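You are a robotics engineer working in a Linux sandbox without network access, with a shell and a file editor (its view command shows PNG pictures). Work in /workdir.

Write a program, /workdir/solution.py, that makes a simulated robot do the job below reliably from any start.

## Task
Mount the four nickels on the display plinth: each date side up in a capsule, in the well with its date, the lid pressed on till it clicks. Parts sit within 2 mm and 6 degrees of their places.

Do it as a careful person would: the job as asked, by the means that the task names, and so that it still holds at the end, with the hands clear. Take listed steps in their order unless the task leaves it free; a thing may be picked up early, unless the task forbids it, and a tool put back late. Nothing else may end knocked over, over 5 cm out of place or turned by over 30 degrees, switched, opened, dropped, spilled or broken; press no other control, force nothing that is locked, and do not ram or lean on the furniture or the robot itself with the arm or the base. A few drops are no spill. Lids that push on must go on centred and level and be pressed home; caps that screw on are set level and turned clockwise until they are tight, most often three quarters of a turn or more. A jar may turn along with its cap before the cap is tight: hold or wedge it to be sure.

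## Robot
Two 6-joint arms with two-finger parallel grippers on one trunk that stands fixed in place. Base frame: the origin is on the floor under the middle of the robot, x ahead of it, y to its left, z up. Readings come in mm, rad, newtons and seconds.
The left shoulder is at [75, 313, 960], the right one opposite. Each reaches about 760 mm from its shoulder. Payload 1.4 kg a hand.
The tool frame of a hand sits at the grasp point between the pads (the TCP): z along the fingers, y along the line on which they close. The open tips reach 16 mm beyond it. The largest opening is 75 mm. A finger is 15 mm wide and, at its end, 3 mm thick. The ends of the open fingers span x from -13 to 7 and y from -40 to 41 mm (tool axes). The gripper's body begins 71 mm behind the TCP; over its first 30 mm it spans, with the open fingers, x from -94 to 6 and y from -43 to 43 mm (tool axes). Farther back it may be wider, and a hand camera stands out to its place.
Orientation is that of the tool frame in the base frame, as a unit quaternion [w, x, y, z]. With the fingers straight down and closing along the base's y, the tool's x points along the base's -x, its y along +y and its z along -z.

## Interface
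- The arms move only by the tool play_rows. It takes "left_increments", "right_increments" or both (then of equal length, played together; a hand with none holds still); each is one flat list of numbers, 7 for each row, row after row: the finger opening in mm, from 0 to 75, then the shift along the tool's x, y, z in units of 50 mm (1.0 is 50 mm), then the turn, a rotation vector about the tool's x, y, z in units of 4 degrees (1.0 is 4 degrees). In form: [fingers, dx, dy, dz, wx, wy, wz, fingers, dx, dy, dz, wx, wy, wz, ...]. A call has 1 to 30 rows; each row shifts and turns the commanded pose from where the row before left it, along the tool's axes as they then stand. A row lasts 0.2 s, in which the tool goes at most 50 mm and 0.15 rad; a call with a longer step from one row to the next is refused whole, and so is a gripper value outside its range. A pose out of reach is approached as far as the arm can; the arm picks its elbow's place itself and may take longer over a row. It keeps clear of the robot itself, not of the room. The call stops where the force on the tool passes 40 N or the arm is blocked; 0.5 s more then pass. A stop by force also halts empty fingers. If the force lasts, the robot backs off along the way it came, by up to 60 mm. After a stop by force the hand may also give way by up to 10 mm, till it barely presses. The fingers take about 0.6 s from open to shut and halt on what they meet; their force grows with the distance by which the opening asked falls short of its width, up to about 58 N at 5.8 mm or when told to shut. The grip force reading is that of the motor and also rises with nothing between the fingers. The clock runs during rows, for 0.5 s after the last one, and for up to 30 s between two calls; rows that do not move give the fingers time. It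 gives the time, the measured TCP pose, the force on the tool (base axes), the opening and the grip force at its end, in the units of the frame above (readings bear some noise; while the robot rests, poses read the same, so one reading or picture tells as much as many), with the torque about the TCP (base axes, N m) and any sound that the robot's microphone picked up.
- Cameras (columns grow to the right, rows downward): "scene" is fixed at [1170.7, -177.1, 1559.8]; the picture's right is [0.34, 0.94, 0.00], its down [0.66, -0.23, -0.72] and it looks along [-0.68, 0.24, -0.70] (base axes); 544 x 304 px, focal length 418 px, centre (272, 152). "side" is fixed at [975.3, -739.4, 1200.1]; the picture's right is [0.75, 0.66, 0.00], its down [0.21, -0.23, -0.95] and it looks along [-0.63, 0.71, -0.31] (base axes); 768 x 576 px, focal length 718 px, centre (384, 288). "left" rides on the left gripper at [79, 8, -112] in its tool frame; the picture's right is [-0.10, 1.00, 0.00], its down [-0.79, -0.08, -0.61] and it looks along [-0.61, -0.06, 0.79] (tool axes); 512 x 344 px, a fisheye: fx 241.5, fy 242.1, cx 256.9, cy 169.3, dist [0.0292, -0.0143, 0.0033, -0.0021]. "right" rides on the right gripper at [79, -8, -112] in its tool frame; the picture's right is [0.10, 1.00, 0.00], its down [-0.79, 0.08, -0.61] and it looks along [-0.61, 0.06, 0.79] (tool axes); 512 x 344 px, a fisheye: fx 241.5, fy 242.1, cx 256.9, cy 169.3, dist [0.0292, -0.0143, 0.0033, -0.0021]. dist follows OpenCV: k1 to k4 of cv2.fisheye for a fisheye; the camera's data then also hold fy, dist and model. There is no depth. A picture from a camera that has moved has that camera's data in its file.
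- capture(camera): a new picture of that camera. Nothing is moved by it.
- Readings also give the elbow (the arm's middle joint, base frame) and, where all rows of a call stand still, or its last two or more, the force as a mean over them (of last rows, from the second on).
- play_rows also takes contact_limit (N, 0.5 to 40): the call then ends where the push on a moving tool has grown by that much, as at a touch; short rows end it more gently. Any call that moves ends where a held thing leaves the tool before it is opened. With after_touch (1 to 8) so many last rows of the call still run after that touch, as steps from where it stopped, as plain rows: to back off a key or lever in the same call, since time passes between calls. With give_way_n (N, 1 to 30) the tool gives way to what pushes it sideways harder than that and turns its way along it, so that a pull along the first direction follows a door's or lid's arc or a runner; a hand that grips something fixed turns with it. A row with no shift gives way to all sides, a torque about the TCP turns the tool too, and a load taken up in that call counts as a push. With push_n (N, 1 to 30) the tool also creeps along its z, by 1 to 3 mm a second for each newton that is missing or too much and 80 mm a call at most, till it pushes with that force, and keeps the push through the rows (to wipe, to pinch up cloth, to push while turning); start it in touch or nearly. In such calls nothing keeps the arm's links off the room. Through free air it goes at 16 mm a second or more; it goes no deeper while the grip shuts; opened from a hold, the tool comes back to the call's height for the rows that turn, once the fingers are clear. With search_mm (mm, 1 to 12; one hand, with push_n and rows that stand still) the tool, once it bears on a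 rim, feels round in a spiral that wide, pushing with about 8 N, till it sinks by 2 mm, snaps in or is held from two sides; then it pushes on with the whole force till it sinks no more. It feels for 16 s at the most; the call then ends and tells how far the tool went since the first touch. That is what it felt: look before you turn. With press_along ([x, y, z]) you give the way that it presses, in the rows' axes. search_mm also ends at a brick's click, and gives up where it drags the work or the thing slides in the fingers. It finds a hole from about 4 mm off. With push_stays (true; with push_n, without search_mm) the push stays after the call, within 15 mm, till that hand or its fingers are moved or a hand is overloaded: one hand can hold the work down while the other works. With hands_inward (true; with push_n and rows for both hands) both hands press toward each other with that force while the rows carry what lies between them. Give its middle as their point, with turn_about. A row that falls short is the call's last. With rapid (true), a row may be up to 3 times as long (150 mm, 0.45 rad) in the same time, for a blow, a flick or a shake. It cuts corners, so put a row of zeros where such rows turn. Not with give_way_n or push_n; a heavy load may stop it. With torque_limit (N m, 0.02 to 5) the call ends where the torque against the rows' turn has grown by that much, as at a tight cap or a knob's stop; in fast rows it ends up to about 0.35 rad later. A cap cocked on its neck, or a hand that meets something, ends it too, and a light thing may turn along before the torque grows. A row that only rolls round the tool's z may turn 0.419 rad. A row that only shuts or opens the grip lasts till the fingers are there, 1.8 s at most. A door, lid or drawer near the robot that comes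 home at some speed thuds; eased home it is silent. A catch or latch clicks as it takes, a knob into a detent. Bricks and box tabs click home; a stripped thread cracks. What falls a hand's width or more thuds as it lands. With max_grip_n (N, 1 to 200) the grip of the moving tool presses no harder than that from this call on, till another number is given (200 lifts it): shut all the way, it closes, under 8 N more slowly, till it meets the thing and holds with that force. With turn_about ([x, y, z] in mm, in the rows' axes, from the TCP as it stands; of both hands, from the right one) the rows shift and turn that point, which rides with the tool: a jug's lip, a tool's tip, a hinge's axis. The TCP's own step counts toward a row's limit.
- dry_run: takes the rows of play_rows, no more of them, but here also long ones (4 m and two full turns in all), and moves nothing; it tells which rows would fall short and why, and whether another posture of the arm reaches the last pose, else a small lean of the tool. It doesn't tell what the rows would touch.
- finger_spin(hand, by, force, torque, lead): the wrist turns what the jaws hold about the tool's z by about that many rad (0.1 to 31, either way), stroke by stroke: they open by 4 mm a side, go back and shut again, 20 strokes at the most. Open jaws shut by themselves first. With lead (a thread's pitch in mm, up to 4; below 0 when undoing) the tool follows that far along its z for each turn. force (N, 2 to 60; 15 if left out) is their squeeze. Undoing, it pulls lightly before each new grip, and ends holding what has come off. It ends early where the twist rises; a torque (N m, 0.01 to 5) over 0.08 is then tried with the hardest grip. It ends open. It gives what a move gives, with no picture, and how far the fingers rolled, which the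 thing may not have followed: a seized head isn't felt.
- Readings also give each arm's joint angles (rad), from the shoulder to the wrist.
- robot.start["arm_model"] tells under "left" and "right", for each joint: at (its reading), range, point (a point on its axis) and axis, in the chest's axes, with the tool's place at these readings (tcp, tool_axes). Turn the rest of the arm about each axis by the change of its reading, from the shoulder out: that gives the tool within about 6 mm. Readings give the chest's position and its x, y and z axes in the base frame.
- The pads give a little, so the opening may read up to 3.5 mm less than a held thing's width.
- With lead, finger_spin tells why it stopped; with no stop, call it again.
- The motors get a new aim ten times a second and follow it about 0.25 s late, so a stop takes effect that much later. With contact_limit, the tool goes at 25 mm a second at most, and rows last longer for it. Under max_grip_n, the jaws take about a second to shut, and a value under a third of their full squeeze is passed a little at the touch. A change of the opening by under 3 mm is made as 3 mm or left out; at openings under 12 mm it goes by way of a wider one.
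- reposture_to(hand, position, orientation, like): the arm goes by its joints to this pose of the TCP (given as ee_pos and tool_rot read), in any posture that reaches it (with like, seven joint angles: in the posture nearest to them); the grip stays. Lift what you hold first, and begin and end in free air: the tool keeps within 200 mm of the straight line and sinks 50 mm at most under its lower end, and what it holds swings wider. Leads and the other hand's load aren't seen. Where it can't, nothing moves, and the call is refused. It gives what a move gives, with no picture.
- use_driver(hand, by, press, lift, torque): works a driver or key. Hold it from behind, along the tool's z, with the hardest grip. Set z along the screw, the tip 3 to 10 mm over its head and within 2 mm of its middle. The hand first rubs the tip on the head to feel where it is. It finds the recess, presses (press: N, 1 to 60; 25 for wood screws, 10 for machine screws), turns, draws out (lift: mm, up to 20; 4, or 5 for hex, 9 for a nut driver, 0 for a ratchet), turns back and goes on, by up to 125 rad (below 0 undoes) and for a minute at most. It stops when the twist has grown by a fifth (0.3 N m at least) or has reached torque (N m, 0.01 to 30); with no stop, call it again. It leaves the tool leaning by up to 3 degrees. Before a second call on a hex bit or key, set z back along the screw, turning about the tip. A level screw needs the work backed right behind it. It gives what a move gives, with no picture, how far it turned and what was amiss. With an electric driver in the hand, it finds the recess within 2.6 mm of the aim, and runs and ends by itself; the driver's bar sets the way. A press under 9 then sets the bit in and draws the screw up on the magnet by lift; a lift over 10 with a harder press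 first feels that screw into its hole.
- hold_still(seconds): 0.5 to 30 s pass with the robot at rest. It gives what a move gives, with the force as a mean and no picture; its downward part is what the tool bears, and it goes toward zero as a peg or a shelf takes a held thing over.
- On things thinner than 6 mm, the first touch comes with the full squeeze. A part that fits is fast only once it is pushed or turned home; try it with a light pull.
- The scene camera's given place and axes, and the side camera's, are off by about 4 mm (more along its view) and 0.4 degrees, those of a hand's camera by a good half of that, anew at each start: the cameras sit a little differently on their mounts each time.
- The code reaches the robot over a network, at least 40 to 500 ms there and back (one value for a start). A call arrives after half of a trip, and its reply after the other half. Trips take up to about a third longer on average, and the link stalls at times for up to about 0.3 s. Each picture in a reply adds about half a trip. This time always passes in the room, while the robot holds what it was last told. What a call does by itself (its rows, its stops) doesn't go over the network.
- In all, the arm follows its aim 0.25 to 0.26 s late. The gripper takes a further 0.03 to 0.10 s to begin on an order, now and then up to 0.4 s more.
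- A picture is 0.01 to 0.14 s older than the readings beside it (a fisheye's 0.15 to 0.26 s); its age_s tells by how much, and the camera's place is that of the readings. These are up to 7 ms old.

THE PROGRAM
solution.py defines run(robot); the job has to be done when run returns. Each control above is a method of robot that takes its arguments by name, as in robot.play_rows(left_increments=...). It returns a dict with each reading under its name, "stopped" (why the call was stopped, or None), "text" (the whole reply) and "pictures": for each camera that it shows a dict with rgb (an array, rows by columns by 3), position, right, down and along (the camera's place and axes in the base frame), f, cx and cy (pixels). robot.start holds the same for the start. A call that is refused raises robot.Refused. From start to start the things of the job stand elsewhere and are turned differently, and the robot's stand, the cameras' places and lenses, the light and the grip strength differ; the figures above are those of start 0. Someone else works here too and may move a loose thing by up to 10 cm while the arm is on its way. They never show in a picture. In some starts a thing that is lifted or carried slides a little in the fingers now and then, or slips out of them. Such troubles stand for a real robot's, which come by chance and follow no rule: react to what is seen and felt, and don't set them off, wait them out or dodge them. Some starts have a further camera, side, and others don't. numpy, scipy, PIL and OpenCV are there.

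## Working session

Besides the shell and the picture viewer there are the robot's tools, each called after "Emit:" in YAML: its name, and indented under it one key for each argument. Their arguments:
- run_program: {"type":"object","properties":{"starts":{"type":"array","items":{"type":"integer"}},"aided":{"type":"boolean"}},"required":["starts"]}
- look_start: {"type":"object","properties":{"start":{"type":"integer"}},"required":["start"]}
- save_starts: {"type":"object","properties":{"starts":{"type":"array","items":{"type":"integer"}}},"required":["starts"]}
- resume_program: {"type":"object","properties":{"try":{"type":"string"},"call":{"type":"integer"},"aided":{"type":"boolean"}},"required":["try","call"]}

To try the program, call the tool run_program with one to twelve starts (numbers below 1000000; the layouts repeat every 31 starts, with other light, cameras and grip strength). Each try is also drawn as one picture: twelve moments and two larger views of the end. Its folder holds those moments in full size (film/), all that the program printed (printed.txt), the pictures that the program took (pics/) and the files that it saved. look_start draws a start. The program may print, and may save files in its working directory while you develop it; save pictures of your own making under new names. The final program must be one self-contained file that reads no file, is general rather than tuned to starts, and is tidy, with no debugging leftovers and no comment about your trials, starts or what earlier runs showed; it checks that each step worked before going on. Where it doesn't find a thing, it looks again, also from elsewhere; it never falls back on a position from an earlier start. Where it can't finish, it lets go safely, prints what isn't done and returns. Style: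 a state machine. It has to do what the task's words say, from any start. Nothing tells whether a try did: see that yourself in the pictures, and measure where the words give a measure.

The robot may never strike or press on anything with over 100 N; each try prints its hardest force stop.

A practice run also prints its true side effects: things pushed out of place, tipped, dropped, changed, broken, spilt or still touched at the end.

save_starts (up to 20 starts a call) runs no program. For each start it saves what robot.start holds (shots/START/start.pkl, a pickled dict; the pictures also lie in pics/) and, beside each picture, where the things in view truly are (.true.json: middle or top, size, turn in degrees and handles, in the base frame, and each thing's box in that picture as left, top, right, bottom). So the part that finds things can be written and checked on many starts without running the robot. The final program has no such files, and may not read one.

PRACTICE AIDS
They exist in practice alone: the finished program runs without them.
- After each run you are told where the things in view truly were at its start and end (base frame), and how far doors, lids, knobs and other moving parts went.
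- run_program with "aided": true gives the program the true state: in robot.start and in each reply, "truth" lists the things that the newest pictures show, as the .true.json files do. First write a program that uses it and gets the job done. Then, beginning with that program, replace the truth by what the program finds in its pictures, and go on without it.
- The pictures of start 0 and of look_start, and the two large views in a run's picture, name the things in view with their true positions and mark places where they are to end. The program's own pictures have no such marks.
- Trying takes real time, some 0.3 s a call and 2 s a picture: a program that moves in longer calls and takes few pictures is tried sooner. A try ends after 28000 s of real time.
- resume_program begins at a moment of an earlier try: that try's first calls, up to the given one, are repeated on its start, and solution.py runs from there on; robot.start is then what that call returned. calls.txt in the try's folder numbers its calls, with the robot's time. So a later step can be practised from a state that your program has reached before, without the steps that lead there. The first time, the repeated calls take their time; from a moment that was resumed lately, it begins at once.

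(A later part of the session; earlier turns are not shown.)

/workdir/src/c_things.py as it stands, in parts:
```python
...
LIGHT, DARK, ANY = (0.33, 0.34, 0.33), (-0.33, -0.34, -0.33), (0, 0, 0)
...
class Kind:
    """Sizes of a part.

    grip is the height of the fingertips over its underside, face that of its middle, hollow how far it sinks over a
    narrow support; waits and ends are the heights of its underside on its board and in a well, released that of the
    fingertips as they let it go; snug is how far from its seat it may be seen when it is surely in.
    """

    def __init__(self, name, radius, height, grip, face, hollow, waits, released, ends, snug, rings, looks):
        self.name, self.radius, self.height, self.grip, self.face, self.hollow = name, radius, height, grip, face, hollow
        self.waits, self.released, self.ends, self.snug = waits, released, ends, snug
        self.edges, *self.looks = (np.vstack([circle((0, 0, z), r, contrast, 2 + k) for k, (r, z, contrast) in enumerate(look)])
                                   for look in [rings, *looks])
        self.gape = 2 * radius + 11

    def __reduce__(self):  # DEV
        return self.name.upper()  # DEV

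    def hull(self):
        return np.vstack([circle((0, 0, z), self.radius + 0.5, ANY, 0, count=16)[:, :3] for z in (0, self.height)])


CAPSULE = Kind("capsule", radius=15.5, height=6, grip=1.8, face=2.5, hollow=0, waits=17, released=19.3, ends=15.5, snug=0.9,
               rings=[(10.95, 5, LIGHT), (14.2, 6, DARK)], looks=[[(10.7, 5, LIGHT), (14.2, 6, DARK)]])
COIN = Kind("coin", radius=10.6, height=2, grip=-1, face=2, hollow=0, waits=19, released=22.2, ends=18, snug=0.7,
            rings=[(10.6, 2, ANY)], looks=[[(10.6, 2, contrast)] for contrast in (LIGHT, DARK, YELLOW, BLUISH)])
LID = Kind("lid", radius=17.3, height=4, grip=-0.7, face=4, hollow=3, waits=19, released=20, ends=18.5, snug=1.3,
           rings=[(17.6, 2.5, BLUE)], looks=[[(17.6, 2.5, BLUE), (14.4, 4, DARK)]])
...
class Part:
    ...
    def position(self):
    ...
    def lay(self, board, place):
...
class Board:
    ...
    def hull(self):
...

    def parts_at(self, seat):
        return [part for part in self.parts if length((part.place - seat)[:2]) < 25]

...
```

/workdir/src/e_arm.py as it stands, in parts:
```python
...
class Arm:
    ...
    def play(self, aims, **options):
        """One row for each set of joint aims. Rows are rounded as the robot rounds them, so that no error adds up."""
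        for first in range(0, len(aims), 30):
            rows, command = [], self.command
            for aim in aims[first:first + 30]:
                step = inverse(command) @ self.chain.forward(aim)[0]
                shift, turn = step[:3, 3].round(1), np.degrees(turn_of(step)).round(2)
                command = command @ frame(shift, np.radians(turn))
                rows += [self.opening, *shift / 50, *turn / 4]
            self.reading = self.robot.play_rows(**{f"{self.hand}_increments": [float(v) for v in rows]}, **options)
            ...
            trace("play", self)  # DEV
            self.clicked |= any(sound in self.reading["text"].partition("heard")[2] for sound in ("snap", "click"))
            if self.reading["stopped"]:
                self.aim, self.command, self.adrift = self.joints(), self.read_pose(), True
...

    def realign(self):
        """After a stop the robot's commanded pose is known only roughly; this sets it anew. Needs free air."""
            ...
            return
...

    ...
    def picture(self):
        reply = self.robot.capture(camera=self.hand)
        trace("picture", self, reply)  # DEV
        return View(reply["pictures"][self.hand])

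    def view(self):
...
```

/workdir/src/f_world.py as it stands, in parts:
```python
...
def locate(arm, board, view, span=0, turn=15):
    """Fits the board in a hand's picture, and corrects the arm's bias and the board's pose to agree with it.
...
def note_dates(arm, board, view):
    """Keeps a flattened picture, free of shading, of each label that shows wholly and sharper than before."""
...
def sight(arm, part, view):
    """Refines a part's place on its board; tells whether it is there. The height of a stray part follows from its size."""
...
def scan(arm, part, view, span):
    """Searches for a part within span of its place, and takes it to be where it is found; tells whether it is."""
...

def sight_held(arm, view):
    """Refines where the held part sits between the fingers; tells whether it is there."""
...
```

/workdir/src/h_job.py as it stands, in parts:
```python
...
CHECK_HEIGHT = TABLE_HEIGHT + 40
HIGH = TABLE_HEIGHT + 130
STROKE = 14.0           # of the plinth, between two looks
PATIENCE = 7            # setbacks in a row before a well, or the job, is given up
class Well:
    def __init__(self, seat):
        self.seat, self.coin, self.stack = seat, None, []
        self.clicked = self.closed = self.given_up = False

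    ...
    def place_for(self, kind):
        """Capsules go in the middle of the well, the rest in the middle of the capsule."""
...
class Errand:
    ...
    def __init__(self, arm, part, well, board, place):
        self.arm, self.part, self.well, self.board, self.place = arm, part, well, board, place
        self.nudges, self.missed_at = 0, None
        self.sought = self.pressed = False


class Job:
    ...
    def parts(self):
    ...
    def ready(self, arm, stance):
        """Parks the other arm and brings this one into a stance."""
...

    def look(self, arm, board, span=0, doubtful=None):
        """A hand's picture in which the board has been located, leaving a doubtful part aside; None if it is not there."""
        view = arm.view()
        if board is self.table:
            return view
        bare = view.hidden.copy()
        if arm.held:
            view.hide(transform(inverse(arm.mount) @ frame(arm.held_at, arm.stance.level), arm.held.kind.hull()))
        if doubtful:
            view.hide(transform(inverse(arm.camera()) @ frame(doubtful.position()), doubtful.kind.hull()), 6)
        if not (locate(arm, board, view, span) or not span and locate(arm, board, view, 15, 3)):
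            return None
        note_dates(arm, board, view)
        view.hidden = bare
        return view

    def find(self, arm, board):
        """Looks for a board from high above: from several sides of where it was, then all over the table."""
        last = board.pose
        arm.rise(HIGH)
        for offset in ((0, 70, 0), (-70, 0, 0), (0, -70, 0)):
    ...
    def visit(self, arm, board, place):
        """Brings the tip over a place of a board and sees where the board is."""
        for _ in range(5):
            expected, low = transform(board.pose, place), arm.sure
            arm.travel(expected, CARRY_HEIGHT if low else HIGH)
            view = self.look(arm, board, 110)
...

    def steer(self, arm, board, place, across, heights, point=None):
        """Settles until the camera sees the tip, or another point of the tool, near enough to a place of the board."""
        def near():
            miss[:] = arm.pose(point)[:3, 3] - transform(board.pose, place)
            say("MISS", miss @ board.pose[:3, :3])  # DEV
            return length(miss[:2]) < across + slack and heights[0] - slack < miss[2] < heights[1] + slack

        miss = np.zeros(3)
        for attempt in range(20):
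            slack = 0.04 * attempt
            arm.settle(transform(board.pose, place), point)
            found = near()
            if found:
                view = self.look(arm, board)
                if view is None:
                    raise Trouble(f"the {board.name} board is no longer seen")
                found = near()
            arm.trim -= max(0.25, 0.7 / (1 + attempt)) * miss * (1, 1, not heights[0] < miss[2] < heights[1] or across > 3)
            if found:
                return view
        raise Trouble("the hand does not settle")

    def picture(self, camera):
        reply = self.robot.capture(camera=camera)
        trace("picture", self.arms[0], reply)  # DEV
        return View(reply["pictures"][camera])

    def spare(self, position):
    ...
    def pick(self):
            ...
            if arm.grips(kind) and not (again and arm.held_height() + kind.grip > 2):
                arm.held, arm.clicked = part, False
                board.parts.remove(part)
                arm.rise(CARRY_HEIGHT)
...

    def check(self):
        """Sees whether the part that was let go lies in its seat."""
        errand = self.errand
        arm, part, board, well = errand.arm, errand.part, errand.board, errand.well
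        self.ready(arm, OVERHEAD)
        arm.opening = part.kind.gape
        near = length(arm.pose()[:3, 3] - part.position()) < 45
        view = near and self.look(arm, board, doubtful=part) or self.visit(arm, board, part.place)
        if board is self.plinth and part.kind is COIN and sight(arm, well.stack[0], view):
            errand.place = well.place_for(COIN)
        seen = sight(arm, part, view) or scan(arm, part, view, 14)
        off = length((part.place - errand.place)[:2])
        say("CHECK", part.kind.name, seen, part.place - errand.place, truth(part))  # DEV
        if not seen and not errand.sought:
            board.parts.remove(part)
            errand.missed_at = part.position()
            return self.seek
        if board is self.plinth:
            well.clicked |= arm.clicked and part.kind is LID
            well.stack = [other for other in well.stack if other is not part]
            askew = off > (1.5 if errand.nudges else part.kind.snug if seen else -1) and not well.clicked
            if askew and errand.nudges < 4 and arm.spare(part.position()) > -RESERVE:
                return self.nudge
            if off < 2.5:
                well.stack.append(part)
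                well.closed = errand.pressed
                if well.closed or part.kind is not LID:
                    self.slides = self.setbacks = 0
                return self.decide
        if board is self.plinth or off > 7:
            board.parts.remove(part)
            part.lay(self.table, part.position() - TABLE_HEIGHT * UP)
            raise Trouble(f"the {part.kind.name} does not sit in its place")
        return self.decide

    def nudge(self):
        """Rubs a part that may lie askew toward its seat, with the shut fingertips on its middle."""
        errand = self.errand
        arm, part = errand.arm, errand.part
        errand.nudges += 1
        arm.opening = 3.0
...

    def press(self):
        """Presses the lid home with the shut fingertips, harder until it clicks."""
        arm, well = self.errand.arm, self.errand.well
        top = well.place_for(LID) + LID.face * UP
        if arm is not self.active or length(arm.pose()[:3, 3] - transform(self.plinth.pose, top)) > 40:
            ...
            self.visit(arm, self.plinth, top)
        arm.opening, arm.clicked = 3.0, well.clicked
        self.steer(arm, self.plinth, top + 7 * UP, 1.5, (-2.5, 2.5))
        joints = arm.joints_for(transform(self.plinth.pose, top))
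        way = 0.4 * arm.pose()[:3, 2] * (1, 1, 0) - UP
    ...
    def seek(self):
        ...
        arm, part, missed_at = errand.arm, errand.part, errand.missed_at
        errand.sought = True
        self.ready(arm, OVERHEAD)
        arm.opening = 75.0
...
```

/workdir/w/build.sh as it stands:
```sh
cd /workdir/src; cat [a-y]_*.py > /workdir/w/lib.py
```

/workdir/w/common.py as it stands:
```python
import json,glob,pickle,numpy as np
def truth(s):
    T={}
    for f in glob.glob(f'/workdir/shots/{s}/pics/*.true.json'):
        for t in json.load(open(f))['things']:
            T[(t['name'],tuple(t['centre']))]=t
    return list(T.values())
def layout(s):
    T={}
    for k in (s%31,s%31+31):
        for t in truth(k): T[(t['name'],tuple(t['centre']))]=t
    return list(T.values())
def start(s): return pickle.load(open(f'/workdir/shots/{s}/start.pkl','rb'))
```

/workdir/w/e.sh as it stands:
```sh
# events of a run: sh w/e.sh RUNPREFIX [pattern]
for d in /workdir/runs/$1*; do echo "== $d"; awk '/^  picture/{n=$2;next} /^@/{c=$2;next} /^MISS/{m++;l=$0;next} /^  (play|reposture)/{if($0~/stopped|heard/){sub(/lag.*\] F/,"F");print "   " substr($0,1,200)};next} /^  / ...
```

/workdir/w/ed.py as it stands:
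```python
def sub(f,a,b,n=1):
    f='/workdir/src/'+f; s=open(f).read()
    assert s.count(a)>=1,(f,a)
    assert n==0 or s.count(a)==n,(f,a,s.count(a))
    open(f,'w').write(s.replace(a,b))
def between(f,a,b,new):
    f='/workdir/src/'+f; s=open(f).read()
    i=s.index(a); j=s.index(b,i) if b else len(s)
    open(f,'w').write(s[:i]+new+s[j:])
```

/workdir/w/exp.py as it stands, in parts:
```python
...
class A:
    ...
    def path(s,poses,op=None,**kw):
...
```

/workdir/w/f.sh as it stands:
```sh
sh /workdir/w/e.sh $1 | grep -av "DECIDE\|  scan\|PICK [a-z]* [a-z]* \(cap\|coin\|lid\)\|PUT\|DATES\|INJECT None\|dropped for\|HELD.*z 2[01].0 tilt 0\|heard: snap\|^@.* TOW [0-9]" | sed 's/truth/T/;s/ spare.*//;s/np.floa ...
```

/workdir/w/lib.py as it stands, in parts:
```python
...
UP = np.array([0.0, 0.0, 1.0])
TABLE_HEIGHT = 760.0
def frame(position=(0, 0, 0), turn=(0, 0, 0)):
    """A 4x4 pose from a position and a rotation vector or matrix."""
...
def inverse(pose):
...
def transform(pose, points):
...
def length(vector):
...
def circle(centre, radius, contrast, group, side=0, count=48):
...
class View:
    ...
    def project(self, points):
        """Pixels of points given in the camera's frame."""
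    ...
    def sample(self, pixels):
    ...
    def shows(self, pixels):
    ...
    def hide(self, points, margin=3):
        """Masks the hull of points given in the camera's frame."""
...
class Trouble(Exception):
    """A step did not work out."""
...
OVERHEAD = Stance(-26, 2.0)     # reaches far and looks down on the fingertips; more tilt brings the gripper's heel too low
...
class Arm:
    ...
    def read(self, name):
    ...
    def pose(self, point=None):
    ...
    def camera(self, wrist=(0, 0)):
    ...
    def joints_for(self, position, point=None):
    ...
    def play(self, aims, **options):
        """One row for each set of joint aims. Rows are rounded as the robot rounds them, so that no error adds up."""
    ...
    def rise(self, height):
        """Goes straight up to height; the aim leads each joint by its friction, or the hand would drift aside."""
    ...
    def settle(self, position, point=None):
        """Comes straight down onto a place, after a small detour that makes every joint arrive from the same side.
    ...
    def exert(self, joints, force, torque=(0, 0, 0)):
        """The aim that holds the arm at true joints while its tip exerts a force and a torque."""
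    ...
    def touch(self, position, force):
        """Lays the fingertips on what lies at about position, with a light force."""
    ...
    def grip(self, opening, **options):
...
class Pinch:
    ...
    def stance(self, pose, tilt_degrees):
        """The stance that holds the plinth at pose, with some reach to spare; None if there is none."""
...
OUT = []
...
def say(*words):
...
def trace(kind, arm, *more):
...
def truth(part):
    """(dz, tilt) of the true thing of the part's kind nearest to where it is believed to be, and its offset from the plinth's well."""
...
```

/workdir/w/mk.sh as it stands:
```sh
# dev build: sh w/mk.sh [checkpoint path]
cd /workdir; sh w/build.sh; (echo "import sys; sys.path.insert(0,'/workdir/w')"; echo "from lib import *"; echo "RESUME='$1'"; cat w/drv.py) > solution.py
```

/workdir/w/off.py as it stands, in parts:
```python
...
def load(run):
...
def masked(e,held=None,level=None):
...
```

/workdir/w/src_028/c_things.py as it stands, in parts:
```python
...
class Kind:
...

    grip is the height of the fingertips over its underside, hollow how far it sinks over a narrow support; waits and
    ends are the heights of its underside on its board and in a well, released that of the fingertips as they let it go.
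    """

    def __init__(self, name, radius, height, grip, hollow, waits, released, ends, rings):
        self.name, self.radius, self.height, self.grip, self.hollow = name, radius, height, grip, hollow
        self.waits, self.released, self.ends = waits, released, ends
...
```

```bash
cd /workdir; cat w/p4.py; grep -n "truth\b" -r runs/030_start32/printed.txt | head -3; ls runs/030_start32 | head -20; sh w/f.sh 030_start47 | head -60
```

```text
from off import *
from common import start
import time,lib;lib.OVERHEAD.__init__(-26,2.0)
def one(s):
    R=type('R',(),{'start':start(s)});arms=[Arm(R,'left'),Arm(R,'right')];Bs=[Board(n) for n in('plinth','coin','capsule','lid')];P=Bs[0]
    v=View(R.start['pictures']['scene']);t=time.time()
    f=max((find_boards(v,v.pose,o,[]) for o in(Bs,[Bs[k] for k in(0,1,3,2)])),key=lambda f:sum(x[0] for x in f.values()))
    poses={b:follow(v,b,f[b][1],10) for b in Bs};o=f'{s:2} '+''.join('!' if p is None else '' for p in poses.values());poses={b:f[b][1] if p is None else p for b,p in poses.items()}
    x,y,a=pickle.load(open('lays.pkl','rb'))[s%31]['plinth'];off=poses[P][:3,3]-(x,y,760)
    c=poses[P][:3,3];circles=[(a.base+off,length((c-a.base)[:2])+a.spare(c)) for a in arms];home=flat(poses[P]);t1=time.time()
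    sp=[max(r-length((transform(poses[P],w)-b)[:2]) for b,r in circles) for w in ROW];h=int(np.argmax(sp))
    if min(sp)>0: return o+f'stay {min(sp):.0f} R {circles[0][1]:.0f}',[]
    room=Room(v,poses);fm=lambda m,g:f'm{m:.0f} {(g-home)[:2].round()} {np.degrees(g-home)[2]:.0f} '
    def pin(now,g,ws):
        out=[]
        for a in arms:
            for w in ws:
                for side in [(0,-1,0)]+([(np.sign(ROW[w][0]),0,0)] if w in(0,3) else []):
                    p=Pinch(a,ROW[w],np.array(side,float),P)
                    for tl in(36,42,46):
                        n=0
                        for sh in np.linspace(0,1,5):
                            if p.stance(frame(-off)@level(*now+sh*(g-now)),tl) is None:break
                            n+=1
                        out.append((n,-tl,round(p.width),a.hand[0],w,int(room.gap_at(transform(level(*now),p.outside)))))
        return max(out)
    m,g=room.best_pose(home,ROW,circles,True)
    if m>6: return o+'small '+fm(m,g)+str(pin(home,g,range(4))),[home,g]
    o+=f'({m:.0f}) ';m,g=room.best_pose(home,[w for k,w in enumerate(ROW) if k!=h],circles,False);o+='big '+fm(m,g)+str(pin(home,g,range(4)))
    v.hide(transform(inverse(v.pose)@poses[P],P.hull()),6);poses[P]=level(*g);room=Room(v,poses);m,g2=room.best_pose(home,[ROW[h]],circles,True)
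    return o+' back '+fm(m,g2)+str(pin(g,g2,[h]))+f' {t1-t:.0f}s {time.time()-t1:.0f}s',[home,g,g2]
from multiprocessing import Pool
r=list(Pool(2).imap(one,range(40)))
print('\n'.join(x[0] for x in r))
pickle.dump({s:[(p[0]+1j*p[1],p[2]) for p in x[1]] for s,x in enumerate(r) if x[1] and s<31},open('plans.pkl','wb'))
calls.txt
film
film.png
job102.pkl
job103.pkl
job109.pkl
job110.pkl
job118.pkl
job131.pkl
job132.pkl
job144.pkl
job154.pkl
job155.pkl
job162.pkl
job163.pkl
job169.pkl
job170.pkl
job180.pkl
job181.pkl
job19.pkl
== /workdir/runs/030_start47
@/ /workdir/runs/030_start47
@43/16 INJECT ('drop', (0.5), (-22.8), (19.7))
@47/19 FOUND [399.5 169.2 -1. ] T cap [405.0, 173.0, 763.0] tilt 0
@53/19 PICK capsule left table [399.5 169.2 -1. ]
@53/22 HELD [-0.1 0. 0.0] 30.4 T cap [405.0, 173.0, 763.0] tilt 0 (7 [0.9 -0.6 -0.3])
@82/28 CHECK capsule True [-0.2 -0.4 -0. ] T cap z 18.0 tilt 0 [-1. 0.] (13 [-0.0 -0.3 -0.8])
@93/31 INJECT ((-1.8), (0.0))
@110/37 CHECK coin True [-0.4 -0.0 0. ] T modern nickel z 19.0 tilt 0 [0.8 1.4] (13 [-0.5 -0.4 -0.0])
@122/41 INJECT ('drop', (0.7), (-9.2), (21.6))
@126/47 FOUND [465.4 -13.7 7.0] T lid [470.0, -15.0, 776.0] tilt 58
@138/47 PICK lid left table [465.4 -13.7 7.0]
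@138/49 TROUBLE pick the hand does not settle (22 [4.0 -0.9 6.7])
@168/50 PICK lid right table [465.4 -13.7 7.0]
@168/55 TROUBLE pick the table board is not seen steadily
@181/55 PICK lid right table [465.4 -13.7 7.0]
@181/60 TROUBLE pick the table board is not seen steadily
@197/61 PICK lid right table [465.4 -13.7 7.0]
@197/66 TROUBLE pick the table board is not seen steadily
@210/66 PICK lid right table [465.4 -13.7 7.0]
@210/71 TROUBLE pick the table board is not seen steadily
@226/72 PICK lid right table [465.4 -13.7 7.0]
@226/77 TROUBLE pick the table board is not seen steadily
@239/77 PICK lid right table [465.4 -13.7 7.0]
@239/82 TROUBLE pick the table board is not seen steadily
@285/91 CHECK capsule True [0.3 -0.0 -0. ] T cap z 18.0 tilt 0 [0.4 0.1] (7 [0.6 -0.1 0.1])
@296/94 INJECT ((1.6), (0.4))
@310/98 CHECK coin True [0.0 -0.0 0. ] T shiny nickel z 19.0 tilt 0 [-0.4 -1. ] (10 [-0.3 0.1 0.4])
@311/98 PICK lid left table [465.4 -13.7 7.0]
@311/100 TROUBLE pick the hand does not settle (22 [3.4 -1.5 7.4])
@337/100 PICK lid left table [468.8 13.0 5.2]
@337/102 TROUBLE pick the hand does not settle (23 [13.1 -5.3 9.7])
@368/103 PICK lid left table [469.8 13.1 1.9 ]
     play l 833.1 tip [480.7   5.1 784.7] F [-0.4, -1.3, 5.9] op 45.6 0.1 stopped in row 13 (left hand): the arm was blocked (hand
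@368/105 TROUBLE pick stopped in row 13 (left hand): the arm was blocked (hand on something outside); the commanded pose is now th
@401/105 PICK lid left table [472.2 7.9 3.7]
     play l 852.0 tip [469.9   4.9 782.5] F [-0.3, -0.1, 1.3] op 46.7 0.1 stopped in row 21 (left hand): the force on the tool pas
@401/106 TROUBLE pick stopped in row 21 (left hand): the force on the tool passed its limit at 40 N (the readings are from after t
@413/107 PICK lid left table [475.0 11.2 3.5 ]
     play l 887.5 tip [470.2   4.3 783.2] F [0.4, -0.7, 0.6] op 44.6 0.1 stopped in row 16 (left hand): the force on the tool pass
@413/108 TROUBLE pick stopped in row 16 (left hand): the force on the tool passed its limit at 40 N (the readings are from after t
```

```bash
cd /workdir/w; cp -r ../src src_030; cat > e1.py <<'EOF'
from ed import *
between('h_job.py','    def steer(self','    def picture(self, camera)','''    def steer(self, arm, board, place, across, heights, point=None):
        """Settles until the camera sees the tip, or another point of the tool, near enough to a place of the board."""
        def near():
            miss[:] = arm.pose(point)[:3, 3] - transform(board.pose, place)
            say("MISS", miss @ board.pose[:3, :3])  # DEV
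            return length(miss[:2]) < across + slack and heights[0] - slack < miss[2] < heights[1] + slack + lands

        miss, trim = np.zeros(3), arm.trim
        for attempt in range(20):
            slack, lands = 0.04 * attempt, np.clip(0.3 * (attempt - 6), 0, 2.5) if arm.held else 0
            arm.settle(transform(board.pose, place), point)
            found = near()
            if found:
                view = self.look(arm, board)
                if view is None:
                    raise Trouble(f"the {board.name} board is no longer seen")
                found = near()
            gain = max(0.25, 0.7 / (1 + attempt)) * np.array([1, 1, not heights[0] < miss[2] < heights[1] or across > 3])
            arm.trim = np.clip(arm.trim - gain * miss, -MOST_TRIM, MOST_TRIM)
            if found:
                return view
            if attempt > 2 and length(miss) > 7:
                break
        arm.trim = trim
        raise Trouble("the hand does not settle")

''')
sub('h_job.py','''STROKE = 14.0 ''','''MOST_TRIM = 5.5         # an aim farther off its goal would lean on what is in the way
STROKE = 14.0 ''')
between('h_job.py','    def look(self','    def find(self','''    def look(self, arm, board, span=0, doubtful=None):
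        """A hand's picture in which the board has been located, leaving a doubtful part aside; None if it is not there."""
        view = arm.view()
        bare = view.hidden.copy()
        if arm.held:
            view.hide(transform(inverse(arm.mount) @ frame(arm.held_at, arm.stance.level), arm.held.kind.hull()))
        if doubtful:
            view.hide(transform(inverse(arm.camera()) @ frame(doubtful.position()), doubtful.kind.hull()), 6)
        if board is self.table:
            for other in sorted(self.boards, key=lambda other: -other.gap(arm.pose()[:3, 3])) if span else ():
                if other.gap(arm.pose()[:3, 3]) < 90:
                    locate(arm, other, view, 25 if arm.sure else 80, 6)
        elif locate(arm, board, view, span) or not span and locate(arm, board, view, 15, 3):
            note_dates(arm, board, view)
        else:
            return None
        view.hidden = bare
        return view

''')
sub('h_job.py','''        for _ in range(5):
            expected, low = transform(board.pose, place), arm.sure
''','''        if board is self.table and not arm.sure:
            self.visit(arm, max(self.boards, key=lambda other: arm.spare(other.pose[:3, 3])), np.zeros(3))
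        for _ in range(5):
            expected, low = transform(board.pose, place), arm.sure
''')
sub('c_things.py','''    def parts_at(self, seat):''','''    def gap(self, points):
        """How far points lie beside the board."""
        return np.linalg.norm(np.maximum(np.abs(transform(inverse(self.pose), points)[..., :2]) - self.size / 2, 0), axis=-1)

    def parts_at(self, seat):''')
sub('c_things.py','ends=15.5, snug=0.9','ends=15.5, snug=1.3')
sub('c_things.py','ends=18.5, snug=1.3','ends=18.5, snug=1.7')
sub('f_world.py','''def sight_held(arm, view):''','''def looks_empty(arm, capsule, view):
    """The floor of a capsule is plain, which no coin is."""
    floor = np.vstack([circle((0, 0, 4), radius, ANY, 0, count=int(8 * radius))[:, :3] for radius in np.arange(1, 7.6, 0.5)])
    pixels = view.project(transform(inverse(arm.camera()) @ capsule.board.pose, floor + capsule.place))
    shade = view.sample(pixels[None])[0, view.shows(pixels)].mean(1)
    say("  floor", len(shade) / len(floor), shade.std() / shade.mean() if len(shade) else 0)  # DEV
    return len(shade) > len(floor) / 2 and shade.std() < 0.065 * shade.mean()


def sight_held(arm, view):''')
between('h_job.py','    def check(self','    def press(self','''    def check(self):
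        """Sees whether the part that was let go lies in its seat."""
        errand = self.errand
        arm, part, board, well = errand.arm, errand.part, errand.board, errand.well
        self.ready(arm, OVERHEAD)
        arm.opening = part.kind.gape
        near = length(arm.pose()[:3, 3] - part.position()) < 45
        view = near and self.look(arm, board, doubtful=part) or self.visit(arm, board, part.place)
        in_capsule = board is self.plinth and part.kind is COIN
        if in_capsule and sight(arm, well.stack[0], view):
            errand.place = well.place_for(COIN)
        gone = in_capsule and looks_empty(arm, well.stack[0], view)
        seen = not gone and (sight(arm, part, view) or scan(arm, part, view, 14))
        off = length((part.place - errand.place)[:2])
        say("CHECK", part.kind.name, seen, part.place - errand.place, truth(part))  # DEV
        if gone or not (seen or errand.searches or well.clicked):
            board.parts.remove(part)
            errand.missed_at = part.position()
            raise Trouble(f"the {part.kind.name} is not seen in its place")
        if board is self.plinth:
            well.clicked |= arm.clicked and part.kind is LID
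            well.stack = [other for other in well.stack if other is not part]
            allowed = part.kind.snug + 0.2 * self.setbacks + (0.8 if errand.nudges else 0)
            sits = off < 3 if well.clicked else off < allowed and (seen or errand.nudges or self.setbacks > 3)
            if sits or errand.nudges > 3 and off < 2.5:
                well.stack.append(part)
                well.closed = errand.pressed
                if well.closed or part.kind is not LID:
                    self.slides = self.setbacks = 0
                return self.decide
            if in_capsule and errand.nudges < 4 and off < 10:
                return self.nudge
        if board is self.plinth or off > 7:
            board.parts.remove(part)
            part.lay(self.table, part.position() - TABLE_HEIGHT * UP)
            raise Trouble(f"the {part.kind.name} does not sit in its place")
        return self.decide

    def nudge(self):
        """Rubs a coin that may lie askew toward its seat, with the shut fingertips on its middle."""
        errand = self.errand
        arm, coin = errand.arm, errand.part
        errand.nudges += 1
        arm.opening = 3.0
        self.steer(arm, self.plinth, coin.place + (COIN.height + 8) * UP, 2, (-2.5, 2.5))
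        middle = coin.position() + COIN.height * UP
        gap = (transform(self.plinth.pose, errand.place) - middle) * (1, 1, 0)
        way = gap / max(length(gap), 0.5)
        arm.touch(middle, 2)
        aim = arm.exert(arm.joints_for(arm.pose()[:3, 3] + gap + way), way - 2 * UP)
        arm.play([*np.linspace(arm.aim, aim, 7), aim])
        say("NUDGE", gap, arm.pose()[:3, 3] - middle)  # DEV
        arm.rise(CHECK_HEIGHT)
        arm.grip(COIN.gape)
        coin.place = (coin.place + errand.place) / 2 if length(gap) > 3 else errand.place
        return self.check

''')
sub('h_job.py','''        self.nudges, self.missed_at = 0, None
        self.sought = self.pressed = False''','''        self.nudges = self.searches = 0
        self.missed_at, self.pressed = None, False''')
sub('h_job.py','        errand.sought = True\n','        errand.searches += 1\n')
sub('h_job.py','''            return self.seek
        return self.check if''','''            return self.seek if errand.searches < 2 else self.decide
        return self.check if''')
sub('h_job.py','LID.face * UP','LID.height * UP')
sub('h_job.py','''            view = arm.view()
            for board in self.boards:
                if length((board.pose - arm.pose())[:2, 3]) < 170:
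                    locate(arm, board, view, 25, 6)
''','''            view = self.look(arm, self.table, span)
''')
sub('c_things.py','''    grip is the height of the fingertips over its underside, face that of its middle, hollow how far it sinks over a
    narrow support; waits and ends are the heights of its underside on its board and in a well, released that of the
    fingertips as they let it go; snug is how far from its seat it may be seen when it is surely in.''','''    grip is the height of the fingertips over its underside, hollow how far it sinks over a narrow support; waits and
    ends are the heights of its underside on its board and in a well, released that of the fingertips as they let it
    go; snug is how far from its seat it may be seen when it is surely in.''')
sub('c_things.py','grip, face, hollow, waits','grip, hollow, waits')
sub('c_things.py','self.grip, self.face, self.hollow = name, radius, height, grip, face, hollow','self.grip, self.hollow = name, radius, height, grip, hollow')
sub('c_things.py',' face=2.5,','');sub('c_things.py',' face=2,','');sub('c_things.py',' face=4,','')
EOF
python e1.py; sh build.sh
cat > t17.py <<'EOF'
from off import *
import glob
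class A: pass
for run in ['028_start138','028_start146','028_start152','028_start124','026_start10','030_start32','030_start55','030_start60']:
    L=load(run);res={'capsule':[],'coin':[]}
    for e in L:
        if e['kind']=='picture':p=e
        if e['kind']=='sight' and e['part'] in res and abs(e['place'][2]-{'capsule':15.5,'coin':18}[e['part']])<.01:
            a=A();a.camera=lambda:e['tool']@e['mount'];c=A();c.board=A();c.board.pose=e['pose'];c.place=np.r_[e['place'][:2],15.5]
            OUT.clear();looks_empty(a,c,masked(p));res[e['part']].append((p['n'],OUT[0].split()[1:]))
    coin={n for n,_ in res['coin']}
    print(run,'empty',*[v[1] for n,v in res['capsule'] if n not in coin],'| coin',*[v[1] for n,v in res['coin']],'| vis',min(float(v[0]) for n,v in res['coin']))
EOF
python t17.py
```

```text
028_start138 empty 0.011758062 0.008868821 0.02195325 0.011358003 | coin 0.216035 0.20272715 0.29817542 0.20486465 | vis 0.88
028_start146 empty 0.024237016 0.0144299315 0.024642086 0.013884865 | coin 0.2829992 0.1597744 0.26312903 0.21065716 | vis 1.0
028_start152 empty 0.030595068 0.030173145 0.028258376 0.028875463 | coin 0.33165976 0.3055488 0.246494 0.29623997 | vis 1.0
028_start124 empty 0.019068075 | coin 0.31461197 | vis 1.0
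026_start10 empty 0.023691643 0.02168763 0.019215256 0.013123129 | coin 0.15545902 0.19169949 0.10897215 0.13193108 | vis 1.0
030_start32 empty 0.013054972 0.03284965 0.019521335 0.010292785 0.009524681 0.009129189 0.124136776 0.006318351 0.0050877454 0.00614654 0.0047620353 0.022001058 | coin 0.36880022 0.2748906 0.26159605 0.2729784 0.24103357 0.15936048 0.1816761 0.31088933 | vis 1.0
030_start55 empty 0.01307056 0.01865443 | coin 0.19073728 0.13460547 | vis 1.0
030_start60 empty 0.009333511 0.009030779 0.033580825 0.17294553 0.014576451 0.012819176 0.014200215 0.018515948 0.00811075 0.01792646 | coin 0.27254093 0.27859175 0.18388675 0.13343649 0.16452327 | vis 1.0
```

```bash
cd /workdir/w; cat > e2.py <<'EOF'
from ed import *
sub('h_job.py','''        if gone or not (seen or errand.searches or well.clicked):
''','''        well.stack = [other for other in well.stack if other is not part]
        well.clicked |= arm.clicked and part.kind is LID and board is self.plinth
        if gone or not (seen or in_capsule or errand.searches or well.clicked):
''')
sub('h_job.py','''            well.clicked |= arm.clicked and part.kind is LID
            well.stack = [other for other in well.stack if other is not part]
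''','')
sub('h_job.py','''            sits = off < 3 if well.clicked else off < allowed and (seen or errand.nudges or self.setbacks > 3)
''','''            sits = well.clicked or off < allowed and well.presses < 2 and (seen or errand.nudges or self.setbacks > 3)
''')
sub('h_job.py','''        self.seat, self.coin, self.stack = seat, None, []
''','''        self.seat, self.coin, self.stack, self.presses = seat, None, [], 0
''')
sub('h_job.py','''        arm.opening, arm.clicked = 3.0, well.clicked
''','''        arm.opening, arm.clicked = 3.0, well.clicked
        well.presses += 1
''')
sub('h_job.py','''                arm.held, arm.clicked = part, False
''','''                arm.held, arm.clicked, self.errand.well.presses = part, False, 0
''')
sub('e_arm.py','''            self.clicked |= any(sound in self.reading["text"].partition("heard")[2] for sound in ("snap", "click"))
''','''            self.listen(self.reading)
''')
sub('e_arm.py','''    def realign(self):''','''    def listen(self, reply):
        self.clicked |= any(sound in reply["text"].partition("heard")[2] for sound in ("snap", "click"))

    def realign(self):''')
sub('e_arm.py','''        trace("picture", self, reply)  # DEV
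''','''        trace("picture", self, reply)  # DEV
        self.listen(reply)
''')
EOF
python e2.py; cat > hook.py <<'EOF'
MAXT=14
def stop(job,state): return False
EOF
sh mk.sh; python - <<'EOF'
import sys;sys.path.insert(0,'/workdir/w')
from off import *
import subprocess
print(subprocess.getoutput("grep -m3 -i capture /workdir/runs/028_start152/calls.txt; grep -n 'reply\\[.text' /workdir/w/*.py | head -3; cat /workdir/w/common.py"))
EOF
```

```text
4 13.2 s capture
6 14.6 s capture
8 16.1 s capture
/workdir/w/e2.py:27:        self.clicked |= any(sound in reply["text"].partition("heard")[2] for sound in ("snap", "click"))
/workdir/w/lib.py:531:        self.clicked |= any(sound in reply["text"].partition("heard")[2] for sound in ("snap", "click"))
import json,glob,pickle,numpy as np
def truth(s):
    T={}
    for f in glob.glob(f'/workdir/shots/{s}/pics/*.true.json'):
        for t in json.load(open(f))['things']:
            T[(t['name'],tuple(t['centre']))]=t
    return list(T.values())
def layout(s):
    T={}
    for k in (s%31,s%31+31):
        for t in truth(k): T[(t['name'],tuple(t['centre']))]=t
    return list(T.values())
def start(s): return pickle.load(open(f'/workdir/shots/{s}/start.pkl','rb'))
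```

```bash
cd /workdir/w; sed -i 's/reply\["text"\].partition/reply.get("text", "").partition/' ../src/e_arm.py; sh mk.sh; head -c 1500 s1.py; grep -l "class Fake\|play_rows" *.py; cat > lint.py <<'EOF'
# undefined names, unknown attributes, unused definitions
import ast,sys,builtins,re
src=open(sys.argv[1]).read();T=ast.parse(src)
top=set(dir(builtins))
def binds(n):
    s=set()
    for x in ast.walk(n):
        if isinstance(x,ast.Name) and not isinstance(x.ctx,ast.Load):s.add(x.id)
        elif isinstance(x,(ast.FunctionDef,ast.ClassDef)):s.add(x.name)
        elif isinstance(x,ast.arg):s.add(x.arg)
        elif isinstance(x,ast.alias):s.add((x.asname or x.name).split('.')[0])
        elif isinstance(x,ast.ExceptHandler) and x.name:s.add(x.name)
    return s
fs=[]
for n in T.body:
    if isinstance(n,ast.FunctionDef):top.add(n.name);fs.append(n)
    elif isinstance(n,ast.ClassDef):top.add(n.name);fs+=[f for f in n.body if isinstance(f,ast.FunctionDef)]
    else:top|=binds(n)
for f in fs:
    b=binds(f);loads={x.id for x in ast.walk(f) if isinstance(x,ast.Name) and isinstance(x.ctx,ast.Load)}
    for x in loads-b-top:print('undefined',f.name,x)
    for x in b-loads-{f.name,'self','_'}:print('unused local',f.name,x)
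st={x.attr for x in ast.walk(T) if isinstance(x,ast.Attribute) and isinstance(x.ctx,ast.Store)}|{f.name for f in fs}
ld={x.attr for x in ast.walk(T) if isinstance(x,ast.Attribute) and isinstance(x.ctx,ast.Load) and not(isinstance(x.value,ast.Name) and x.value.id in('np','cv2','fft','ndimage','Rotation','itertools','pickle'))}
import numpy as np
print('unknown attrs',sorted(ld-st-set(dir(np.ndarray))-set(dir(list))-set(dir(dict))-set(dir(str))))
names={x.id for x in ast.walk(T) if isinstance(x,ast.Name) and isinstance(x.ctx,ast.Load)}
print('unused',sorted(x for x in (st|top)-ld-names-set(dir(builtins)) if not x.startswith('__')))
EOF
python lint.py lib.py
```

```text
from off import *
from common import start
import time,sys
Ls=pickle.load(open('lays.pkl','rb'))
def rough(n):
    B=Board(n)
    if n=='capsule': return np.vstack([B.edges()[B.edges()[:,10]==0]]+[circle((*q,21.5),r,c,g,count=24) for q in SQUARE for r,c,g in((9.3,LIGHT,2),(16,DARK,3))])
    return B.edges()
def one(s):
  o=f'{s:2}'
  for cam in ('scene','side'):
    if cam not in start(s)['pictures']: continue
    v=View(start(s)['pictures'][cam]);t=time.time();o+=' '+cam[:2]
    for n in('plinth','coin','lid','capsule'):
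        B=Board(n);sc,T=search(v,v.pose,rough(n),(520,0,760),450,np.radians(np.arange(0,360 if n in('plinth','coin') else 180,4)),3.5)
        f=Fit([(v,B.edges(),inverse(v.pose)@T)],[5,5,1e-3,1e-5,1e-5,.05],(4,3,2,2));T=T@f.motion
        x,y,a=Ls[s%31][n];d=heading(T[:,0])-a
        d=wrap(d) if n in('plinth','coin') else wrap(2*d)/2
        e=np.hypot(T[0,3]-x,T[1,3]-y)
        if n in('lid','capsule'):
          o+=f'|{n[:1]} {sc:.2f}/{search(v,v.pose,rough({"lid":"capsule","capsule":"lid"}[n]),T[:3,3],20,heading(T[:,0])+np.radians([-2,0,2,90]),3.5)[0]:.2f}'+(f' !{e:.0f} {np.degrees(d):.0f}' if e>30 or abs(d)>.06 else '')
        w,h=B.size;v.hide(transform(inverse(v.pose)@T,[(i*w/2,j*h/2,z) for i in(-1,1) for j in(-1,1) for z in(0,20)]),1)
    o+=' n%.2f'%search(v,v.pose,rough(n),(520,0,760),450,np.radians(np.arange(0,180,4)),3.5)[0]
  return o
from multiprocessing import Pool
r=list(Pool(2).imap(one,range(40)))
print('\n'.join(r))
exp.py
lib.py
t5.py
unknown attrs ['__name__', 'as_matrix', 'as_quat', 'as_rotvec', 'at', 'capture', 'lstsq', 'norm', 'pinv', 'play_rows', 'reposture_to', 'svd', 'write']
unused ['Fatal', 'Job', 'checkpoint', 'dump', 'recover', 'report', 'residual', 'restore', 'resume', 'survey']
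```

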